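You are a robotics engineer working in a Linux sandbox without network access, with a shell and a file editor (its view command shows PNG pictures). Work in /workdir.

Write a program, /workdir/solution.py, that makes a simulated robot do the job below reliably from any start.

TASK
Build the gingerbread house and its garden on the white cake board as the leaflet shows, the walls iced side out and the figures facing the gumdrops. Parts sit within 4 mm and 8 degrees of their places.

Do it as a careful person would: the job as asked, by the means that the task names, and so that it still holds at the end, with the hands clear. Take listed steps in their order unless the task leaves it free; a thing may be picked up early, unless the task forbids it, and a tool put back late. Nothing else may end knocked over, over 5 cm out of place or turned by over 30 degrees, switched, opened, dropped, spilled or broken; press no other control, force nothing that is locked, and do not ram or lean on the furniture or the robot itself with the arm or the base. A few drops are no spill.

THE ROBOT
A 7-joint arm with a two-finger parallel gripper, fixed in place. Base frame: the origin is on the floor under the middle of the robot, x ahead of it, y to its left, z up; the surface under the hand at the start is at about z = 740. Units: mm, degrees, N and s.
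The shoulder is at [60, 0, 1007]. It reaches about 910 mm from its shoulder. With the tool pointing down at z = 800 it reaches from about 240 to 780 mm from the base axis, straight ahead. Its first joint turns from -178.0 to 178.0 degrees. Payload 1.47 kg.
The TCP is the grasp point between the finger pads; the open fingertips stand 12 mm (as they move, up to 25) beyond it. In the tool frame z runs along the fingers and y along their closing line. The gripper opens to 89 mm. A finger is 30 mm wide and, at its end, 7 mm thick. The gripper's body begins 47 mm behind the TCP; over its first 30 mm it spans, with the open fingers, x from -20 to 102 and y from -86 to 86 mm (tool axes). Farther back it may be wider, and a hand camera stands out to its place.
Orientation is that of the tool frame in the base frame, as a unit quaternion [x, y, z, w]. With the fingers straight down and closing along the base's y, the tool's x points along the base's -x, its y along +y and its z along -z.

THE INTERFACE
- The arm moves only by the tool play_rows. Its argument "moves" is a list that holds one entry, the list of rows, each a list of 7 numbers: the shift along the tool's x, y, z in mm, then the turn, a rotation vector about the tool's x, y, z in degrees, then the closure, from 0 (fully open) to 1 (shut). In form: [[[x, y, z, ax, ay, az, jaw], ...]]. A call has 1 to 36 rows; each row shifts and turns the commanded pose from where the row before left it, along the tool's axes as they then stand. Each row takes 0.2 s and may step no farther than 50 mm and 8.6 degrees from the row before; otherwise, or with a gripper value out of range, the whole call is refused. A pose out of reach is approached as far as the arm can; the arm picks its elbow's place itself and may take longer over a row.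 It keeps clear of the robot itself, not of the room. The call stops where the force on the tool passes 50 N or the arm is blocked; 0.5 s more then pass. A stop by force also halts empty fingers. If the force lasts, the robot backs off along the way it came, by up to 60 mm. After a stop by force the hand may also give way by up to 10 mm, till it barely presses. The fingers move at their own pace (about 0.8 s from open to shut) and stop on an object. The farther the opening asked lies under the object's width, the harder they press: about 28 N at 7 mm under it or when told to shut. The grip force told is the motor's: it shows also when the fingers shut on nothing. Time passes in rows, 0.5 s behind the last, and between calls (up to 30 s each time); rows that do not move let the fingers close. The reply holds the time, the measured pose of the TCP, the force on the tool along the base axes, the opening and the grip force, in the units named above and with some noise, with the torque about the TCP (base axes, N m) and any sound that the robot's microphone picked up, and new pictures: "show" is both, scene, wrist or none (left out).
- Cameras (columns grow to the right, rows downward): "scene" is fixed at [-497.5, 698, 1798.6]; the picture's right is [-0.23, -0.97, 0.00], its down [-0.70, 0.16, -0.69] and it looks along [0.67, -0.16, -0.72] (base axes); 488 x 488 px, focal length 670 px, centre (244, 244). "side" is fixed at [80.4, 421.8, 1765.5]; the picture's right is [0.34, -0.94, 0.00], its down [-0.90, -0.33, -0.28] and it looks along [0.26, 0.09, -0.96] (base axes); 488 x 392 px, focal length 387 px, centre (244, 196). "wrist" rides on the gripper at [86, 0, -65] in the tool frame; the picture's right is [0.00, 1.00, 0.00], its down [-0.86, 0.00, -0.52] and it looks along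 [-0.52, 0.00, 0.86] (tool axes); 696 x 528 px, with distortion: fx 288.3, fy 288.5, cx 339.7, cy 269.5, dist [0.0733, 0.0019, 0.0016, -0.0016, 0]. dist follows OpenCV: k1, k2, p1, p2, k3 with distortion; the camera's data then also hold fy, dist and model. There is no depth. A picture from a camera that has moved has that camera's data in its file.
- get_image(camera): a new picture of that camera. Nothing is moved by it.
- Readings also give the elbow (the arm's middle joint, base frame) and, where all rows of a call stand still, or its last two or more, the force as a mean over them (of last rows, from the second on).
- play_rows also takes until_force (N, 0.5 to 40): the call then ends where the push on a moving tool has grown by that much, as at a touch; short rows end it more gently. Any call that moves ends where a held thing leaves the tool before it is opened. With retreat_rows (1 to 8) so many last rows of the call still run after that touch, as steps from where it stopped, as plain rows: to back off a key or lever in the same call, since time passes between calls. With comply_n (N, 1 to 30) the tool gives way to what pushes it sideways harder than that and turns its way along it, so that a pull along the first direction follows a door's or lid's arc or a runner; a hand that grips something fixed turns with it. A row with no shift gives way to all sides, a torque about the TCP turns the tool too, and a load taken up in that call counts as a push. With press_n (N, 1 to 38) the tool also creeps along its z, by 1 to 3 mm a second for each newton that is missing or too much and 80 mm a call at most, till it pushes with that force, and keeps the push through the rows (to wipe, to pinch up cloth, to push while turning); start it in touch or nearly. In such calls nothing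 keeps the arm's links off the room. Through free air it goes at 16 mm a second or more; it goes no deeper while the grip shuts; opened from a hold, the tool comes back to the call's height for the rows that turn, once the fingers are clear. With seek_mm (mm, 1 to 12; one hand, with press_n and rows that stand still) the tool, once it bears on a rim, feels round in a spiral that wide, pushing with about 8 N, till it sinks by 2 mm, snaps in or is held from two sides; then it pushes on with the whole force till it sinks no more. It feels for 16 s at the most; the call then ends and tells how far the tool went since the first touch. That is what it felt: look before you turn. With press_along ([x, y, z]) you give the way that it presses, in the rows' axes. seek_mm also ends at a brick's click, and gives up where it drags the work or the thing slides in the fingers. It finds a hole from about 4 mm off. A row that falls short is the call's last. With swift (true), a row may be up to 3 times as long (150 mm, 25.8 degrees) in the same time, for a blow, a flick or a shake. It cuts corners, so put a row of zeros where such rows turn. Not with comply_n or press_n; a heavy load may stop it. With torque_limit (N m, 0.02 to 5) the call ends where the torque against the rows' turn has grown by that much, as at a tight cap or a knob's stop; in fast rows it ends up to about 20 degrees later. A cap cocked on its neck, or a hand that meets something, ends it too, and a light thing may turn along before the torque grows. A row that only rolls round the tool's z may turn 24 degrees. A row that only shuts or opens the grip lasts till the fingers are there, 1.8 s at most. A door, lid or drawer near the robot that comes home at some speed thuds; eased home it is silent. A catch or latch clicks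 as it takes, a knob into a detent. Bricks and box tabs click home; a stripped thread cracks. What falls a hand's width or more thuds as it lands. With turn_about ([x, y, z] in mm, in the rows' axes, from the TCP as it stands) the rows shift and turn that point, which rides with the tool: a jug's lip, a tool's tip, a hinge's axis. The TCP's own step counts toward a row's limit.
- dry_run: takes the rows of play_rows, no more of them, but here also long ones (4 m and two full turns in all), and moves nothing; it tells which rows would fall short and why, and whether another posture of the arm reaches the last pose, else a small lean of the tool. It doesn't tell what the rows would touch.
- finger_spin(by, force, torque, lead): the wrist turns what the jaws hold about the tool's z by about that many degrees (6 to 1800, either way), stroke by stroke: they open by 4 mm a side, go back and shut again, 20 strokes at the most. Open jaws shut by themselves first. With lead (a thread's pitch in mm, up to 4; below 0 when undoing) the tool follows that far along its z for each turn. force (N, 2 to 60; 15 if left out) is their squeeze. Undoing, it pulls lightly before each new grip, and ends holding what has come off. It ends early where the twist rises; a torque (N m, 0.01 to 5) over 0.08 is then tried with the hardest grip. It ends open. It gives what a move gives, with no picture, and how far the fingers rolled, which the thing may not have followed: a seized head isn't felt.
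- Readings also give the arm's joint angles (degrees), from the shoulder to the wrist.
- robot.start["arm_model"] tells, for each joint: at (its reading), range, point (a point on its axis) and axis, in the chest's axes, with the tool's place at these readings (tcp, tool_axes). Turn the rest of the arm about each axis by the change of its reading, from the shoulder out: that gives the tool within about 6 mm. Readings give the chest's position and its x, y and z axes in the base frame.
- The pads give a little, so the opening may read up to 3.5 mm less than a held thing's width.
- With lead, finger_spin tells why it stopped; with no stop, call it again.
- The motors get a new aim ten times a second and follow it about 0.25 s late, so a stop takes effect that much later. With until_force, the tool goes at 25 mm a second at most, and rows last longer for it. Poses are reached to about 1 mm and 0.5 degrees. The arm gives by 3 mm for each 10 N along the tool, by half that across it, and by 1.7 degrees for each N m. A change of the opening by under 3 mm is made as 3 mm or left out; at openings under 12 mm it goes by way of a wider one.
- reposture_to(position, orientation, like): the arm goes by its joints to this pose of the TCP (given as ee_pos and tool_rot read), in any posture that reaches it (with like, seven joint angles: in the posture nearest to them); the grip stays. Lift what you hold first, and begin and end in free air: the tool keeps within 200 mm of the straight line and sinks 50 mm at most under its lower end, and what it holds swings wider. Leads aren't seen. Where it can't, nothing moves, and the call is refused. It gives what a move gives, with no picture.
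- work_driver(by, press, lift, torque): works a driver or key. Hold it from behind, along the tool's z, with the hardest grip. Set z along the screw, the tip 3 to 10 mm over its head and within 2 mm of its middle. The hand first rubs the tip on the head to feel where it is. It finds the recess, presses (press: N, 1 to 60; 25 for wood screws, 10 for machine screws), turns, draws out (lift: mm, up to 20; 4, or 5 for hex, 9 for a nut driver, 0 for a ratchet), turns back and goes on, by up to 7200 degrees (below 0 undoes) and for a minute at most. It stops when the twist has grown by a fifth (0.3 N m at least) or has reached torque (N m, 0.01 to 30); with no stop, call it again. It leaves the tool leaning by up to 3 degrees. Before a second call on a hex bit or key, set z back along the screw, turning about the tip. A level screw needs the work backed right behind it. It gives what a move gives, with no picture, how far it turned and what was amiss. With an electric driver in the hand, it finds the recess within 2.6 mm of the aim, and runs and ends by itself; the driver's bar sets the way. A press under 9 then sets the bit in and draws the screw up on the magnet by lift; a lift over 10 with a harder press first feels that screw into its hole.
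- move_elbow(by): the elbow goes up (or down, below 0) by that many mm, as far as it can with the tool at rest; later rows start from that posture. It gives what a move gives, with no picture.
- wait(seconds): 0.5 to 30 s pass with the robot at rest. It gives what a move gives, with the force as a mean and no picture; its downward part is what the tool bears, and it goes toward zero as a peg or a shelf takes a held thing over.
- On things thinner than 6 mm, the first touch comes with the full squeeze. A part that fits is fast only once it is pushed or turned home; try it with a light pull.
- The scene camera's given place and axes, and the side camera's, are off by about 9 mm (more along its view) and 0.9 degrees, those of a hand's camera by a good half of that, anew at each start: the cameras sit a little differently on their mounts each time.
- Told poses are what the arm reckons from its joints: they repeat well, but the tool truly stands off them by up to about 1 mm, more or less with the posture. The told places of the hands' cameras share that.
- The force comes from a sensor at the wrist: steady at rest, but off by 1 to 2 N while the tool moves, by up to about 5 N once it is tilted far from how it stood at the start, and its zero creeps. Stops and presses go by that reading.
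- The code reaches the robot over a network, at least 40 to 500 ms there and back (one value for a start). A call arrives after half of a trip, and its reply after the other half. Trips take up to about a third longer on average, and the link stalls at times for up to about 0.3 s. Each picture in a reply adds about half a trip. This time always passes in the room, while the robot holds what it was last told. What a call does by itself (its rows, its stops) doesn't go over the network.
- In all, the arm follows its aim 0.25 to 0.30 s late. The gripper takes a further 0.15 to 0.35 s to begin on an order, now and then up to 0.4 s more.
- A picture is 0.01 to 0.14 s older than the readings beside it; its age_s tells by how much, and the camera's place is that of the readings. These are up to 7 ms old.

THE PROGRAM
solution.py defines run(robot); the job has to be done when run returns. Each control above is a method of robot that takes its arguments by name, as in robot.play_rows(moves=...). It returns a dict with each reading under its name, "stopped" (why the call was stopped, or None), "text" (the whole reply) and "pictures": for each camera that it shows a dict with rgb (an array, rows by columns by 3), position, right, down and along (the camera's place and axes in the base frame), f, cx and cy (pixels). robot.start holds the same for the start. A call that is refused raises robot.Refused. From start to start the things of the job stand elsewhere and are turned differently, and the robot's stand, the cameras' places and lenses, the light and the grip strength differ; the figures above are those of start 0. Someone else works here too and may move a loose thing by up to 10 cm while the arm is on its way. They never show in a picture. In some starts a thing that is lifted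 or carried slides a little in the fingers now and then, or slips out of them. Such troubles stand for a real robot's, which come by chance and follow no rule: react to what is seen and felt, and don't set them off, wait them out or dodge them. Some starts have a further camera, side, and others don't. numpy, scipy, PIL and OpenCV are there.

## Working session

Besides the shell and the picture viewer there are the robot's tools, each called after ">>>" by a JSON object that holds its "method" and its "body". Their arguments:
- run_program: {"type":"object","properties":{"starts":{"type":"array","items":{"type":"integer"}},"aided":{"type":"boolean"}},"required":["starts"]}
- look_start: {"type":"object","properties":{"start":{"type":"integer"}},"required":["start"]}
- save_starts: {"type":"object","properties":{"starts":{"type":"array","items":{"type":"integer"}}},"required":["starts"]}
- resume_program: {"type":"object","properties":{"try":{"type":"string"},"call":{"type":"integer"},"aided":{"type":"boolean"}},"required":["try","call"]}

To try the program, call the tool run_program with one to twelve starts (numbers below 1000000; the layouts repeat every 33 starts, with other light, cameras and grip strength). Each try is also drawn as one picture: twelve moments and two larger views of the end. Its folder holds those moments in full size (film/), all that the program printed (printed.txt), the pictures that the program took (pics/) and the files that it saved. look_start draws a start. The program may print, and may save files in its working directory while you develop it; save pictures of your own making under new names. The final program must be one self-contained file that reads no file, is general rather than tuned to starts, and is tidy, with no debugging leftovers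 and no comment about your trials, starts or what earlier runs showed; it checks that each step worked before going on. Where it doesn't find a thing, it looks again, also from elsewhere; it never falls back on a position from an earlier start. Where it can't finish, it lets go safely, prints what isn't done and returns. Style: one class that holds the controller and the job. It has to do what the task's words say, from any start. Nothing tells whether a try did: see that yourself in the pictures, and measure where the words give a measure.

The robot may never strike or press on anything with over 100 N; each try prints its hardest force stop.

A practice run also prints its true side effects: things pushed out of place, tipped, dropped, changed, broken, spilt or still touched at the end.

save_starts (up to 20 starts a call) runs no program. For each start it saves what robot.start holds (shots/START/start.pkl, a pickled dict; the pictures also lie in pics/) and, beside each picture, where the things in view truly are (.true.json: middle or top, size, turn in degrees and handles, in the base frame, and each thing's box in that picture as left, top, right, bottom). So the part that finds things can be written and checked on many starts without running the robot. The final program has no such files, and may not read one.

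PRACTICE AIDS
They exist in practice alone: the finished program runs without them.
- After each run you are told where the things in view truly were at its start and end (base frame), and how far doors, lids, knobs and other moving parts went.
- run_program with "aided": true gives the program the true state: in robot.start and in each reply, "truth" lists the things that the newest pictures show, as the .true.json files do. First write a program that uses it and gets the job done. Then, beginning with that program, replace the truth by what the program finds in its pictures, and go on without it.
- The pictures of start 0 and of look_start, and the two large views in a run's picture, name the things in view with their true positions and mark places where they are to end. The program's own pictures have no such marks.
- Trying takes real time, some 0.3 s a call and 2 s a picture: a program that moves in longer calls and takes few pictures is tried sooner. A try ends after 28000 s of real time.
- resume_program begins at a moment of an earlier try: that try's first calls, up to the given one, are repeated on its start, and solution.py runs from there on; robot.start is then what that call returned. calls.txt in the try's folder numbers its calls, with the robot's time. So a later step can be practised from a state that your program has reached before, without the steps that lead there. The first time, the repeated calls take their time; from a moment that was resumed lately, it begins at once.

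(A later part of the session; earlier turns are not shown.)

```bash
cd /workdir; ls runs | tail -20; for d in runs/024_start*; do echo $d; cat $d/grips.txt | head -80; done
```

```text
022_start33
022_start51
022_start57
023_start34
023_start35
023_start36
023_start38
023_start39
023_start40
023_start41
023_start42
023_start43
023_start44
023_start45
023_start46
024_start36
024_start39
024_start42
024_start46
tmp
runs/024_start36
left tree A 2.6/7.1 2.7/6.8 2.6/6.8S 2.3/6.8S
left tree C 2.9/7.1 3.3/6.8 3.2/6.8S 3.4/6.8S
left tree D 3.2/7.1 3.0/7.1 3.4/6.8S 3.4/7.1S
left tree E 2.5/7.1 2.8/6.8 3.1/6.8S 3.2/6.8S
left tree B 3.0/7.1 2.8/7.1 3.0/6.8S 3.1/7.1S
left tree F 3.2/7.1 3.0/7.1 3.2/6.8S 3.1/7.1S
left tree G 2.6/6.8 3.3/6.8 2.9/6.8S 3.4/6.8S
left tree A 2.8/7.1 2.7/7.1 3.5/6.8S 3.7/6.8S
left tree C 3.2/7.1 3.2/7.1 3.4/7.1S 3.1/7.1S
left tree D 3.5/7.1 3.0/7.1 3.5/7.1S 3.1/6.8S
left tree E 3.2/7.1 2.5/7.1 2.8/7.1S 3.0/7.1S
left tree B 3.2/7.1 2.6/7.1 3.4/7.1S 3.0/7.1S
left tree F 2.6/7.1 2.8/7.1 3.2/6.8S 3.0/7.1S
left tree G 2.7/7.1 3.5/7.1 2.8/6.8S 3.0/6.8S
left tree A 3.1/6.8 2.8/6.8 3.1/6.8S 3.2/6.8S
left tree C 2.7/7.1 2.6/7.1 2.7/7.1S 3.2/6.8S
left tree D 3.1/7.1 3.5/7.1 3.4/6.8S 3.1/6.8S
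left tree E 2.6/6.8 2.9/7.1 2.7/7.1S 3.1/6.8S
left tree B 3.0/7.1 2.6/7.1 2.8/6.8S 2.8/7.1S
left tree F 3.0/7.1 3.8/7.1 3.3/6.8S 2.3/7.1S
left tree G 2.7/6.8 3.2/6.8 3.1/6.8S 3.1/6.8S
left tree A 2.9/6.8 3.2/6.8 2.8/6.8S 3.3/6.8S
left tree C 2.5/6.8 2.9/6.8 3.4/6.8S 2.9/6.8S
left tree D 3.8/6.8 3.0/6.8 3.3/7.1S 2.8/6.8S
left tree E 3.5/6.8 3.2/6.8 3.0/6.8S 2.8/6.8S
left tree B 3.2/7.1 2.4/6.8 3.1/6.8S 3.0/6.8S
left tree F 3.3/6.8 2.7/7.1 3.3/6.8S 2.9/6.8S
left tree G 3.1/6.8 3.2/7.1 2.7/6.8S 3.3/6.8S
left tree A 3.0/6.8 3.2/6.8 3.2/6.8S 3.0/6.8S
left tree C 2.8/7.1 3.0/7.1 2.7/6.8S 3.0/6.8S
left tree D 3.2/6.8 2.8/7.1 3.5/6.8S 2.9/6.8S
left tree E 2.5/7.1 3.4/7.1 3.0/6.8S 3.0/6.8S
left tree B 2.8/6.8 3.6/6.8 3.5/6.8S 3.6/6.8S
left tree F 3.1/7.1 2.9/7.1 2.5/6.8S 3.0/6.8S
left tree G 3.2/7.1 3.6/7.1 3.3/6.8S 3.0/6.8S
left tree A 2.7/6.8 3.1/6.8 3.2/7.1S 3.4/6.8S
left tree C 3.3/6.8 2.2/6.8 2.5/6.8S 3.6/6.8S
left tree D 2.9/6.8 2.9/6.8 3.3/6.8S 3.0/6.8S
left tree E 2.9/7.1 2.5/7.1 2.6/7.1S 2.9/6.8S
left tree B 2.9/7.1 2.7/7.1 2.6/6.8S 2.8/6.8S
left tree F 2.8/6.8 2.5/6.8 2.9/6.8S 3.4/7.1S
left tree G 2.9/6.8 3.4/6.8 2.6/6.8S 2.9/6.8S
left wall A 3.0/6.8 2.9/7.1 2.9/7.1S 2.3/7.1S
left wall C 3.0/7.1 3.3/7.1 3.3/7.1S 2.9/7.1S
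left wall D 3.7/7.1 2.9/7.1 2.8/7.1S 3.3/7.1S
left wall E 2.9/6.8 3.2/6.8 3.1/7.1S 3.5/7.1S
left wall B 3.6/7.1 3.1/7.1 3.2/7.1S 3.2/6.8S
left wall F 3.0/6.8 3.4/7.1 3.3/7.1S 3.1/7.1S
left wall G 3.2/7.1 3.5/7.1 2.8/6.8S 3.1/7.1S
left wall A 3.6/6.8 3.3/7.1 2.9/7.1S 2.8/7.1S
left wall C 3.5/7.1 2.8/7.1 2.9/7.1S 3.0/7.1S
left wall D 3.0/6.8 3.2/7.1 2.9/7.1S 2.6/7.1S
left wall E 3.2/6.8 3.0/6.8 2.5/6.8S 3.0/7.1S
left wall B 3.5/7.1 3.1/7.1 2.9/7.1S 2.9/6.8S
left wall F 3.2/7.1 3.3/7.1 2.5/7.1S 3.2/7.1S
left wall G 3.2/7.1 2.8/7.1 3.1/6.8S 2.7/7.1S
left wall A 3.0/7.1 3.2/7.1 3.3/7.1S 3.9/7.1S
left wall C 3.5/7.1 3.4/7.1 2.9/6.8S 2.9/6.8S
left wall D 3.1/7.1 3.3/7.1 2.7/7.1S 2.8/7.1S
left wall E 3.6/7.1 3.2/7.1 3.2/6.8S 3.3/6.8S
left wall B 2.9/7.1 3.4/7.1 2.9/6.8S 3.6/6.8S
left wall F 3.2/7.1 3.5/7.1 3.3/6.8S 3.6/6.8S
left wall G 3.3/6.8 3.2/6.8 3.0/7.1S 2.7/7.1S
left wall A 2.9/7.1 2.8/7.1 2.8/6.8S 3.5/6.8S
left wall C 2.6/6.8 3.2/7.1 2.7/7.1S 3.3/7.1S
left wall D 3.4/7.1 3.4/7.1 3.2/7.1S 3.4/7.1S
left wall E 3.3/7.1 3.2/7.1 3.4/7.1S 3.3/7.1S
left wall B 2.4/6.8 3.7/7.1 3.4/7.1S 2.9/7.1S
left wall F 2.7/7.1 3.2/6.8 3.6/6.8S 2.9/7.1S
left wall G 2.9/6.8 3.3/7.1 3.1/7.1S 2.9/7.1S
left wall A 3.5/6.8 2.9/7.1 3.5/7.1S 3.3/6.8S
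left wall C 2.7/7.1 2.9/7.1 3.0/6.8S 3.4/7.1S
left wall D 3.5/7.1 2.8/6.8 2.9/6.8S 3.1/6.8S
left wall E 3.2/7.1 3.0/7.1 3.3/6.8S 3.8/7.1S
left wall B 3.0/7.1 3.2/6.8 3.7/7.1S 3.6/6.8S
left wall F 3.1/6.8 3.3/7.1 2.7/7.1S 3.3/6.8S
left wall G 3.0/6.8 2.9/6.8 3.3/6.8S 3.4/6.8S
left wall A 3.0/7.1 3.3/7.1 2.9/6.8S 3.0/6.8S
left wall C 2.7/7.1 3.5/7.1 2.9/7.1S 3.2/7.1S
left wall D 3.0/7.1 2.4/7.1 3.2/6.8S 2.8/6.8S
runs/024_start39
left tree A 3.2/7.2 2.7/7.2 3.3/6.7S 3.3/6.7S
left tree C 3.2/6.7 3.6/6.7 2.7/6.7S 2.9/7.2S
left tree D 3.2/6.7 3.3/6.7 3.3/6.7S 2.9/7.2S
left tree E 2.7/6.7 3.3/7.2 3.3/7.2S 3.4/7.2S
left tree B 3.6/6.7 3.2/7.2 3.4/6.7S 3.7/7.2S
left tree F 3.2/6.7 3.4/6.7 3.0/6.7S 3.0/7.2S
left tree G 3.0/6.7 3.6/6.7 3.1/6.7S 3.9/7.2S
left tree A 2.5/7.2 3.2/7.2 2.5/6.7S 2.9/6.7S
left tree C 3.2/6.7 3.0/6.7 2.9/6.7S 2.8/6.7S
left tree D 2.8/7.2 3.2/6.7 3.0/6.7S 3.5/6.7S
left tree E 3.1/6.7 3.3/6.7 2.9/7.2S 3.1/7.2S
left tree B 3.3/6.7 3.2/6.7 2.9/6.7S 3.1/6.7S
left tree F 3.5/6.7 3.1/6.7 3.0/7.2S 3.1/7.2S
left tree G 3.6/6.7 3.2/6.7 2.9/6.7S 3.4/6.7S
left tree A 3.6/6.7 3.3/7.2 3.5/7.2S 3.1/7.2S
left tree C 3.0/6.7 2.7/7.2 2.6/6.7S 2.9/6.7S
left tree D 3.4/7.2 3.6/6.7 3.2/6.7S 3.2/6.7S
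left tree E 3.3/7.2 3.0/6.7 3.3/6.7S 3.3/6.7S
left tree B 2.9/6.7 3.3/6.7 3.4/7.2S 3.0/7.2S
left tree F 3.5/7.2 2.8/7.2 2.9/7.2S 3.2/7.2S
left tree G 2.5/7.2 2.7/7.2 2.6/6.7S 3.2/7.2S
left tree A 3.3/7.2 3.1/7.2 3.1/6.7S 3.1/6.7S
left tree C 3.0/6.7 2.6/6.7 3.2/6.7S 3.2/6.7S
left tree D 3.0/6.7 2.9/6.7 2.9/6.7S 2.5/6.7S
left tree E 3.1/6.7 3.5/6.7 3.1/6.7S 3.0/6.7S
left tree B 3.1/6.7 3.5/6.7 3.2/6.7S 2.5/7.2S
left tree F 3.0/6.7 3.2/6.7 3.4/6.7S 3.4/6.7S
left tree G 3.3/6.7 3.5/6.7 3.0/6.7S 3.5/7.2S
left tree A 2.9/6.7 3.2/6.7 3.2/6.7S 2.7/7.2S
left tree C 3.4/6.7 2.8/6.7 3.1/6.7S 3.4/7.2S
left tree D 3.2/7.2 3.3/6.7 3.4/6.7S 3.3/7.2S
left tree E 2.7/7.2 2.9/7.2 2.8/6.7S 3.2/6.7S
left tree B 3.1/6.7 3.0/6.7 2.9/6.7S 3.0/6.7S
left tree F 3.7/6.7 3.7/6.7 3.2/6.7S 3.0/6.7S
left tree G 3.0/6.7 3.2/6.7 3.2/6.7S 3.0/6.7S
left tree A 3.3/7.2 3.7/7.2 3.1/6.7S 3.3/6.7S
left tree C 3.2/7.2 2.7/6.7 3.2/6.7S 3.3/6.7S
left tree D 3.1/7.2 2.9/7.2 2.7/6.7S 3.0/7.2S
left tree E 3.6/6.7 3.2/6.7 3.0/7.2S 3.4/6.7S
left tree B 3.3/6.7 2.9/6.7 3.4/6.7S 3.3/6.7S
left tree F 3.5/7.2 3.4/7.2 3.4/6.7S 3.0/6.7S
left tree G 3.3/7.2 3.1/7.2 3.5/7.2S 3.0/7.2S
left wall A 3.3/7.2 3.3/7.2 3.6/6.7S 2.7/6.7S
left wall C 3.6/7.2 3.3/7.2 3.7/7.2S 3.1/7.2S
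left wall D 2.7/6.7 3.1/6.7 3.0/6.7S 3.0/6.7S
left wall E 3.1/6.7 3.7/6.7 3.4/6.7S 2.9/7.2S
left wall B 3.3/6.7 3.5/6.7 3.5/7.2S 3.1/7.2S
left wall F 3.5/7.2 3.3/7.2 3.0/7.2S 3.8/6.7S
left wall G 3.3/6.7 3.2/6.7 3.5/7.2S 3.3/6.7S
left wall A 3.7/7.2 3.3/7.2 3.0/7.2S 3.3/6.7S
left wall C 3.3/7.2 3.4/6.7 3.3/6.7S 3.5/6.7S
left wall D 3.6/7.2 3.3/7.2 3.7/7.2S 3.6/6.7S
left wall E 3.5/7.2 3.5/7.2 3.6/7.2S 3.2/7.2S
left wall B 3.4/6.7 3.4/6.7 3.1/6.7S 3.3/6.7S
left wall F 2.8/6.7 2.9/6.7 3.0/6.7S 3.0/6.7S
left wall G 3.6/6.7 3.5/6.7 3.3/7.2S 3.2/6.7S
left wall A 3.5/6.7 3.3/6.7 3.3/7.2S 3.5/6.7S
left wall C 2.9/7.2 3.0/7.2 3.6/7.2S 3.4/7.2S
left wall D 3.2/6.7 3.3/7.2 3.4/6.7S 2.9/6.7S
left wall E 3.3/7.2 3.2/7.2 3.0/6.7S 2.9/6.7S
left wall B 2.9/6.7 3.0/6.7 3.4/6.7S 3.1/7.2S
left wall F 3.4/7.2 3.8/6.7 3.8/6.7S 3.5/7.2S
left wall G 3.7/6.7 2.6/7.2 3.1/7.2S 2.9/7.2S
left wall A 3.5/6.7 3.2/7.2 3.0/7.2S 3.2/7.2S
left wall C 2.9/7.2 3.4/7.2 3.3/7.2S 3.2/6.7S
left wall D 2.8/7.2 3.7/7.2 3.5/6.7S 3.3/6.7S
left wall E 3.1/7.2 3.5/7.2 2.9/7.2S 3.3/6.7S
left wall B 2.8/7.2 3.2/7.2 3.1/6.7S 3.4/7.2S
left wall F 3.1/7.2 3.7/7.2 3.1/6.7S 3.5/7.2S
left wall G 3.0/7.2 3.6/7.2 3.0/6.7S 3.7/6.7S
left wall A 3.4/7.2 3.3/7.2 3.9/6.7S 3.3/6.7S
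left wall C 3.3/6.7 4.2/6.7 3.6/6.7S 3.5/7.2S
left wall D 3.2/6.7 3.7/6.7 3.0/6.7S 3.2/6.7S
left wall E 3.4/7.2 3.1/6.7 3.5/6.7S 2.9/7.2S
left wall B 3.4/7.2 3.4/7.2 3.6/6.7S 3.8/6.7S
left wall F 3.9/6.7 3.2/6.7 3.0/6.7S 3.0/6.7S
left wall G 3.2/7.2 3.2/7.2 3.3/6.7S 3.5/7.2S
left wall A 3.3/6.7 3.4/7.2 2.8/6.7S 3.2/6.7S
left wall C 2.9/7.2 3.2/7.2 3.5/6.7S 3.2/6.7S
left wall D 2.9/7.2 3.7/6.7 2.7/6.7S 3.0/7.2S
runs/024_start42
left tree A 2.4/7.1 2.3/7.1 2.5/7.1S 2.2/6.8S
left tree C 2.9/7.1 3.1/7.1 3.0/7.1S 3.1/6.8S
left tree D 3.0/7.1 3.2/7.1 3.0/7.1S 3.2/7.1S
left tree E 2.4/7.1 3.1/6.8 3.2/6.8S 2.5/6.8S
left tree B 3.2/6.8 3.2/7.1 3.3/6.8S 2.6/6.8S
left tree F 2.7/6.8 3.5/7.1 3.0/6.8S 3.3/6.8S
left tree G 3.2/6.8 3.1/7.1 2.7/6.8S 3.4/6.8S
left tree A 3.0/6.8 3.1/7.1 3.1/6.8S 3.2/6.8S
left tree C 2.9/7.1 3.0/7.1 3.1/6.8S 3.0/7.1S
left tree D 3.1/7.1 3.2/6.8 3.2/7.1S 3.1/6.8S
left tree E 3.2/7.1 3.2/7.1 3.1/6.8S 3.4/6.8S
left tree B 3.0/7.1 3.0/6.8 3.2/7.1S 2.9/7.1S
left tree F 3.3/6.8 3.7/7.1 2.7/6.8S 3.4/6.8S
left tree G 3.1/7.1 3.1/6.8 3.5/6.8S 3.0/6.8S
left tree A 3.1/7.1 3.0/7.1 2.3/6.8S 3.4/6.8S
left tree C 3.4/6.8 2.8/6.8 3.1/6.8S 3.3/6.8S
left tree D 3.1/7.1 3.0/7.1 3.0/6.8S 2.7/6.8S
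left tree E 2.5/6.8 3.3/6.8 2.9/6.8S 3.2/6.8S
left tree B 2.8/6.8 3.5/7.1 3.2/6.8S 3.5/7.1S
left tree F 3.0/6.8 3.3/6.8 3.0/6.8S 2.8/6.8S
left tree G 2.5/6.8 2.9/6.8 3.6/6.8S 3.1/6.8S
left tree A 2.9/7.1 2.7/7.1 3.2/6.8S 2.4/7.1S
left tree C 3.2/7.1 2.9/6.8 2.7/6.8S 3.1/7.1S
left tree D 2.9/7.1 3.2/7.1 2.8/6.8S 3.4/6.8S
left tree E 3.3/7.1 2.7/6.8 3.0/6.8S 3.1/6.8S
left tree B 2.7/6.8 2.9/6.8 3.2/6.8S 2.4/6.8S
left tree F 3.3/7.1 2.9/6.8 2.8/6.8S 3.4/6.8S
left tree G 2.6/7.1 3.1/7.1 2.8/6.8S 2.7/6.8S
left tree A 2.6/7.1 2.8/6.8 3.4/6.8S 3.3/6.8S
left tree C 3.0/7.1 3.5/7.1 2.8/6.8S 3.7/6.8S
left tree D 3.3/7.1 2.5/7.1 2.9/6.8S 3.1/7.1S
left tree E 3.4/7.1 2.3/6.8 3.1/6.8S 2.6/6.8S
left tree B 2.7/7.1 2.6/7.1 2.8/7.1S 3.1/6.8S
left tree F 2.8/7.1 3.3/7.1 3.0/6.8S 2.8/6.8S
left tree G 3.4/7.1 3.3/7.1 3.5/6.8S 3.1/7.1S
left tree A 2.9/7.1 3.1/7.1 3.2/6.8S 3.0/6.8S
left tree C 3.3/7.1 3.5/7.1 2.5/6.8S 3.1/6.8S
left tree D 2.8/7.1 2.9/6.8 3.2/6.8S 2.8/6.8S
left tree E 3.6/7.1 3.0/6.8 3.3/6.8S 3.3/6.8S
left tree B 2.8/7.1 3.4/6.8 2.8/6.8S 3.2/6.8S
left tree F 3.3/7.1 3.1/7.1 2.6/6.8S 3.4/7.1S
left tree G 3.4/6.8 3.0/6.8 2.8/6.8S 3.0/6.8S
left wall A 2.9/7.1 3.0/6.8 3.4/6.8S 2.8/7.1S
left wall C 3.2/7.1 3.4/7.1 3.1/7.1S 3.3/6.8S
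left wall D 3.1/6.8 3.1/6.8 3.6/6.8S 3.2/6.8S
left wall E 2.9/7.1 3.7/6.8 3.1/6.8S 3.3/7.1S
left wall B 3.4/7.1 3.5/7.1 2.8/7.1S 3.3/7.1S
left wall F 3.3/6.8 3.3/6.8 2.9/6.8S 3.1/6.8S
left wall G 2.4/7.1 2.8/7.1 2.6/6.8S 3.4/6.8S
left wall A 3.4/7.1 3.5/6.8 3.0/7.1S 3.3/6.8S
left wall C 3.5/7.1 2.9/7.1 3.1/6.8S 3.3/6.8S
left wall D 2.9/7.1 2.9/7.1 3.1/7.1S 2.5/7.1S
left wall E 3.0/7.1 3.2/6.8 3.1/6.8S 3.4/6.8S
left wall B 2.9/6.8 3.0/7.1 3.2/7.1S 3.3/7.1S
left wall F 3.4/6.8 3.1/6.8 2.6/6.8S 2.9/7.1S
left wall G 3.6/7.1 3.4/7.1 2.9/6.8S 3.2/6.8S
left wall A 3.3/6.8 2.8/6.8 3.1/6.8S 2.6/7.1S
left wall C 3.0/7.1 2.8/7.1 3.1/6.8S 3.0/7.1S
left wall D 3.0/7.1 2.8/6.8 2.8/6.8S 2.7/6.8S
left wall E 3.4/7.1 3.3/7.1 3.2/6.8S 3.4/7.1S
left wall B 3.1/6.8 2.8/7.1 3.3/6.8S 3.1/7.1S
left wall F 3.1/7.1 3.5/7.1 3.0/6.8S 3.2/7.1S
left wall G 3.0/7.1 2.6/6.8 3.5/6.8S 3.6/7.1S
left wall A 3.1/6.8 2.8/6.8 2.6/6.8S 3.1/7.1S
left wall C 3.2/6.8 2.8/6.8 3.3/6.8S 2.4/6.8S
left wall D 2.9/7.1 3.2/7.1 3.2/6.8S 3.1/7.1S
left wall E 3.2/7.1 3.3/7.1 3.3/7.1S 3.5/7.1S
left wall B 3.2/6.8 2.9/6.8 2.4/6.8S 2.9/7.1S
left wall F 3.0/6.8 3.1/7.1 3.1/6.8S 3.0/6.8S
left wall G 2.8/7.1 3.0/7.1 3.3/7.1S 3.1/7.1S
left wall A 3.2/6.8 2.8/6.8 3.4/6.8S 2.6/7.1S
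left wall C 3.2/7.1 2.9/7.1 3.2/6.8S 2.9/7.1S
left wall D 2.9/6.8 3.1/7.1 3.5/6.8S 3.8/6.8S
left wall E 3.1/6.8 3.0/7.1 3.7/6.8S 2.6/6.8S
left wall B 2.7/7.1 3.4/7.1 3.1/7.1S 3.1/6.8S
left wall F 3.3/7.1 2.9/6.8 2.7/6.8S 3.6/6.8S
left wall G 2.9/7.1 3.2/7.1 2.9/6.8S 3.2/6.8S
left wall A 2.7/7.1 2.7/7.1 3.3/7.1S 3.3/6.8S
left wall C 3.3/6.8 2.9/6.8 3.2/6.8S 3.1/6.8S
left wall D 2.7/7.1 3.1/7.1 3.4/7.1S 2.3/7.1S
runs/024_start46
left tree A 2.7/7.1 2.7/7.1 2.5/6.9S 3.1/7.1S
left tree C 3.2/6.9 2.9/7.1 2.5/6.9S 3.8/6.9S
left tree D 2.9/7.1 3.0/7.1 3.8/6.9S 3.4/7.1S
left tree E 3.2/7.1 3.5/6.9 2.9/6.9S 2.9/6.9S
left tree B 3.2/7.1 3.2/7.1 2.9/6.9S 2.6/6.9S
left tree F 2.5/7.1 2.9/7.1 2.6/6.9S 3.5/7.1S
left tree G 3.6/6.9 3.0/6.9 3.4/6.9S 3.1/6.9S
left tree A 3.3/6.9 3.5/6.9 3.5/6.9S 3.4/6.9S
left tree C 3.3/7.1 2.6/7.1 3.3/6.9S 3.6/6.9S
left tree D 3.2/7.1 3.3/6.9 3.5/6.9S 3.3/6.9S
left tree E 3.0/6.9 3.6/7.1 2.8/6.9S 3.7/6.9S
left tree B 3.2/7.1 2.9/6.9 2.9/6.9S 3.6/6.9S
left tree F 3.0/7.1 3.0/7.1 2.8/6.9S 3.3/6.9S
left tree G 3.0/7.1 3.1/7.1 3.5/7.1S 2.9/6.9S
left tree A 3.3/6.9 2.9/6.9 3.4/6.9S 3.6/6.9S
left tree C 2.9/7.1 3.2/7.1 3.5/6.9S 2.7/7.1S
left tree D 2.8/7.1 2.8/7.1 2.9/6.9S 3.1/6.9S
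left tree E 3.3/6.9 2.8/7.1 3.6/6.9S 2.9/7.1S
left tree B 3.2/7.1 3.3/6.9 3.8/6.9S 3.0/7.1S
left tree F 3.2/7.1 3.4/6.9 3.4/6.9S 2.9/6.9S
left tree G 3.1/6.9 2.4/6.9 2.8/6.9S 3.5/6.9S
left tree A 2.9/7.1 2.9/7.1 3.1/7.1S 3.1/6.9S
left tree C 2.9/7.1 3.0/7.1 2.8/6.9S 3.0/6.9S
left tree D 3.2/7.1 3.2/7.1 3.0/6.9S 3.0/6.9S
left tree E 3.5/6.9 3.3/6.9 3.3/6.9S 3.1/6.9S
left tree B 3.4/7.1 3.1/7.1 3.3/6.9S 3.1/7.1S
left tree F 2.7/7.1 3.5/7.1 3.3/6.9S 3.2/7.1S
left tree G 3.0/7.1 2.7/7.1 3.4/6.9S 3.4/6.9S
left tree A 2.9/6.9 3.7/6.9 2.9/6.9S 3.3/7.1S
left tree C 3.1/6.9 3.1/7.1 2.9/6.9S 3.4/6.9S
left tree D 3.2/6.9 3.0/6.9 3.1/6.9S 2.6/7.1S
left tree E 3.4/6.9 3.2/6.9 2.5/6.9S 3.0/7.1S
left tree B 2.8/7.1 2.9/7.1 3.2/6.9S 3.1/6.9S
left tree F 3.2/6.9 3.3/6.9 3.1/6.9S 3.2/6.9S
left tree G 3.3/7.1 3.1/7.1 3.7/6.9S 2.9/7.1S
left tree A 3.4/6.9 3.3/6.9 2.9/6.9S 3.0/6.9S
left tree C 3.1/6.9 3.4/6.9 2.9/6.9S 2.9/6.9S
left tree D 3.5/7.1 2.8/6.9 3.1/6.9S 2.7/6.9S
left tree E 3.0/7.1 3.2/7.1 3.3/6.9S 3.1/6.9S
left tree B 3.4/6.9 3.1/6.9 3.1/6.9S 3.4/6.9S
left tree F 3.5/7.1 3.2/6.9 3.1/6.9S 2.7/6.9S
left tree G 3.2/6.9 3.6/6.9 3.0/6.9S 3.0/7.1S
left wall A 3.2/7.1 2.9/7.1 3.5/6.9S 3.0/6.9S
left wall C 2.8/6.9 2.9/6.9 3.6/6.9S 3.3/6.9S
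left wall D 3.2/6.9 3.3/6.9 2.8/6.9S 3.0/6.9S
left wall E 3.4/7.1 3.4/7.1 3.0/7.1S 3.2/6.9S
left wall B 3.6/6.9 3.4/7.1 3.0/6.9S 3.2/7.1S
left wall F 3.1/7.1 3.5/7.1 3.3/6.9S 4.0/6.9S
left wall G 3.8/7.1 3.3/6.9 3.5/6.9S 3.0/6.9S
left wall A 3.1/7.1 3.4/7.1 3.1/6.9S 3.3/6.9S
left wall C 3.0/7.1 3.2/6.9 3.2/6.9S 2.9/7.1S
left wall D 3.3/7.1 2.9/7.1 3.2/6.9S 3.1/7.1S
left wall E 3.5/7.1 3.0/7.1 3.3/7.1S 3.0/6.9S
left wall B 2.9/6.9 3.0/6.9 3.4/6.9S 3.1/6.9S
left wall F 3.5/6.9 3.2/6.9 4.0/7.1S 3.5/7.1S
left wall G 2.9/6.9 3.5/7.1 3.3/7.1S 3.1/6.9S
left wall A 3.3/7.1 2.9/7.1 3.2/7.1S 3.4/6.9S
left wall C 3.1/7.1 3.7/7.1 3.1/7.1S 3.9/6.9S
left wall D 3.5/6.9 3.1/7.1 3.3/6.9S 3.3/7.1S
left wall E 3.0/7.1 3.3/7.1 3.3/6.9S 3.2/6.9S
left wall B 3.1/6.9 3.3/6.9 3.1/6.9S 3.1/7.1S
left wall F 3.4/7.1 3.2/7.1 3.4/6.9S 3.4/6.9S
left wall G 2.9/6.9 3.4/6.9 3.0/6.9S 3.3/6.9S
left wall A 3.0/6.9 3.2/7.1 3.3/7.1S 3.3/6.9S
left wall C 3.8/6.9 3.0/6.9 3.6/7.1S 3.2/7.1S
left wall D 3.7/7.1 3.9/7.1 3.5/7.1S 3.4/7.1S
left wall E 2.8/7.1 3.4/7.1 3.1/6.9S 3.1/6.9S
left wall B 3.4/6.9 2.7/7.1 3.6/6.9S 3.3/6.9S
left wall F 3.2/7.1 3.7/6.9 3.4/6.9S 3.7/7.1S
left wall G 3.4/7.1 3.7/6.9 2.8/6.9S 3.1/6.9S
left wall A 3.3/7.1 3.7/7.1 3.3/6.9S 3.3/7.1S
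left wall C 3.0/6.9 3.4/6.9 3.3/6.9S 3.6/7.1S
left wall D 3.1/7.1 2.9/7.1 3.1/7.1S 3.6/7.1S
left wall E 3.2/6.9 3.2/6.9 3.3/6.9S 3.0/7.1S
left wall B 3.5/7.1 3.4/6.9 3.2/6.9S 3.3/6.9S
left wall F 3.4/7.1 3.8/7.1 2.8/6.9S 3.2/7.1S
left wall G 2.6/7.1 3.1/7.1 3.2/7.1S 3.1/7.1S
left wall A 3.2/6.9 3.0/6.9 3.2/6.9S 3.6/7.1S
left wall C 3.8/7.1 3.3/7.1 3.3/7.1S 3.7/7.1S
left wall D 3.4/6.9 2.9/6.9 3.4/6.9S 3.2/7.1S
```

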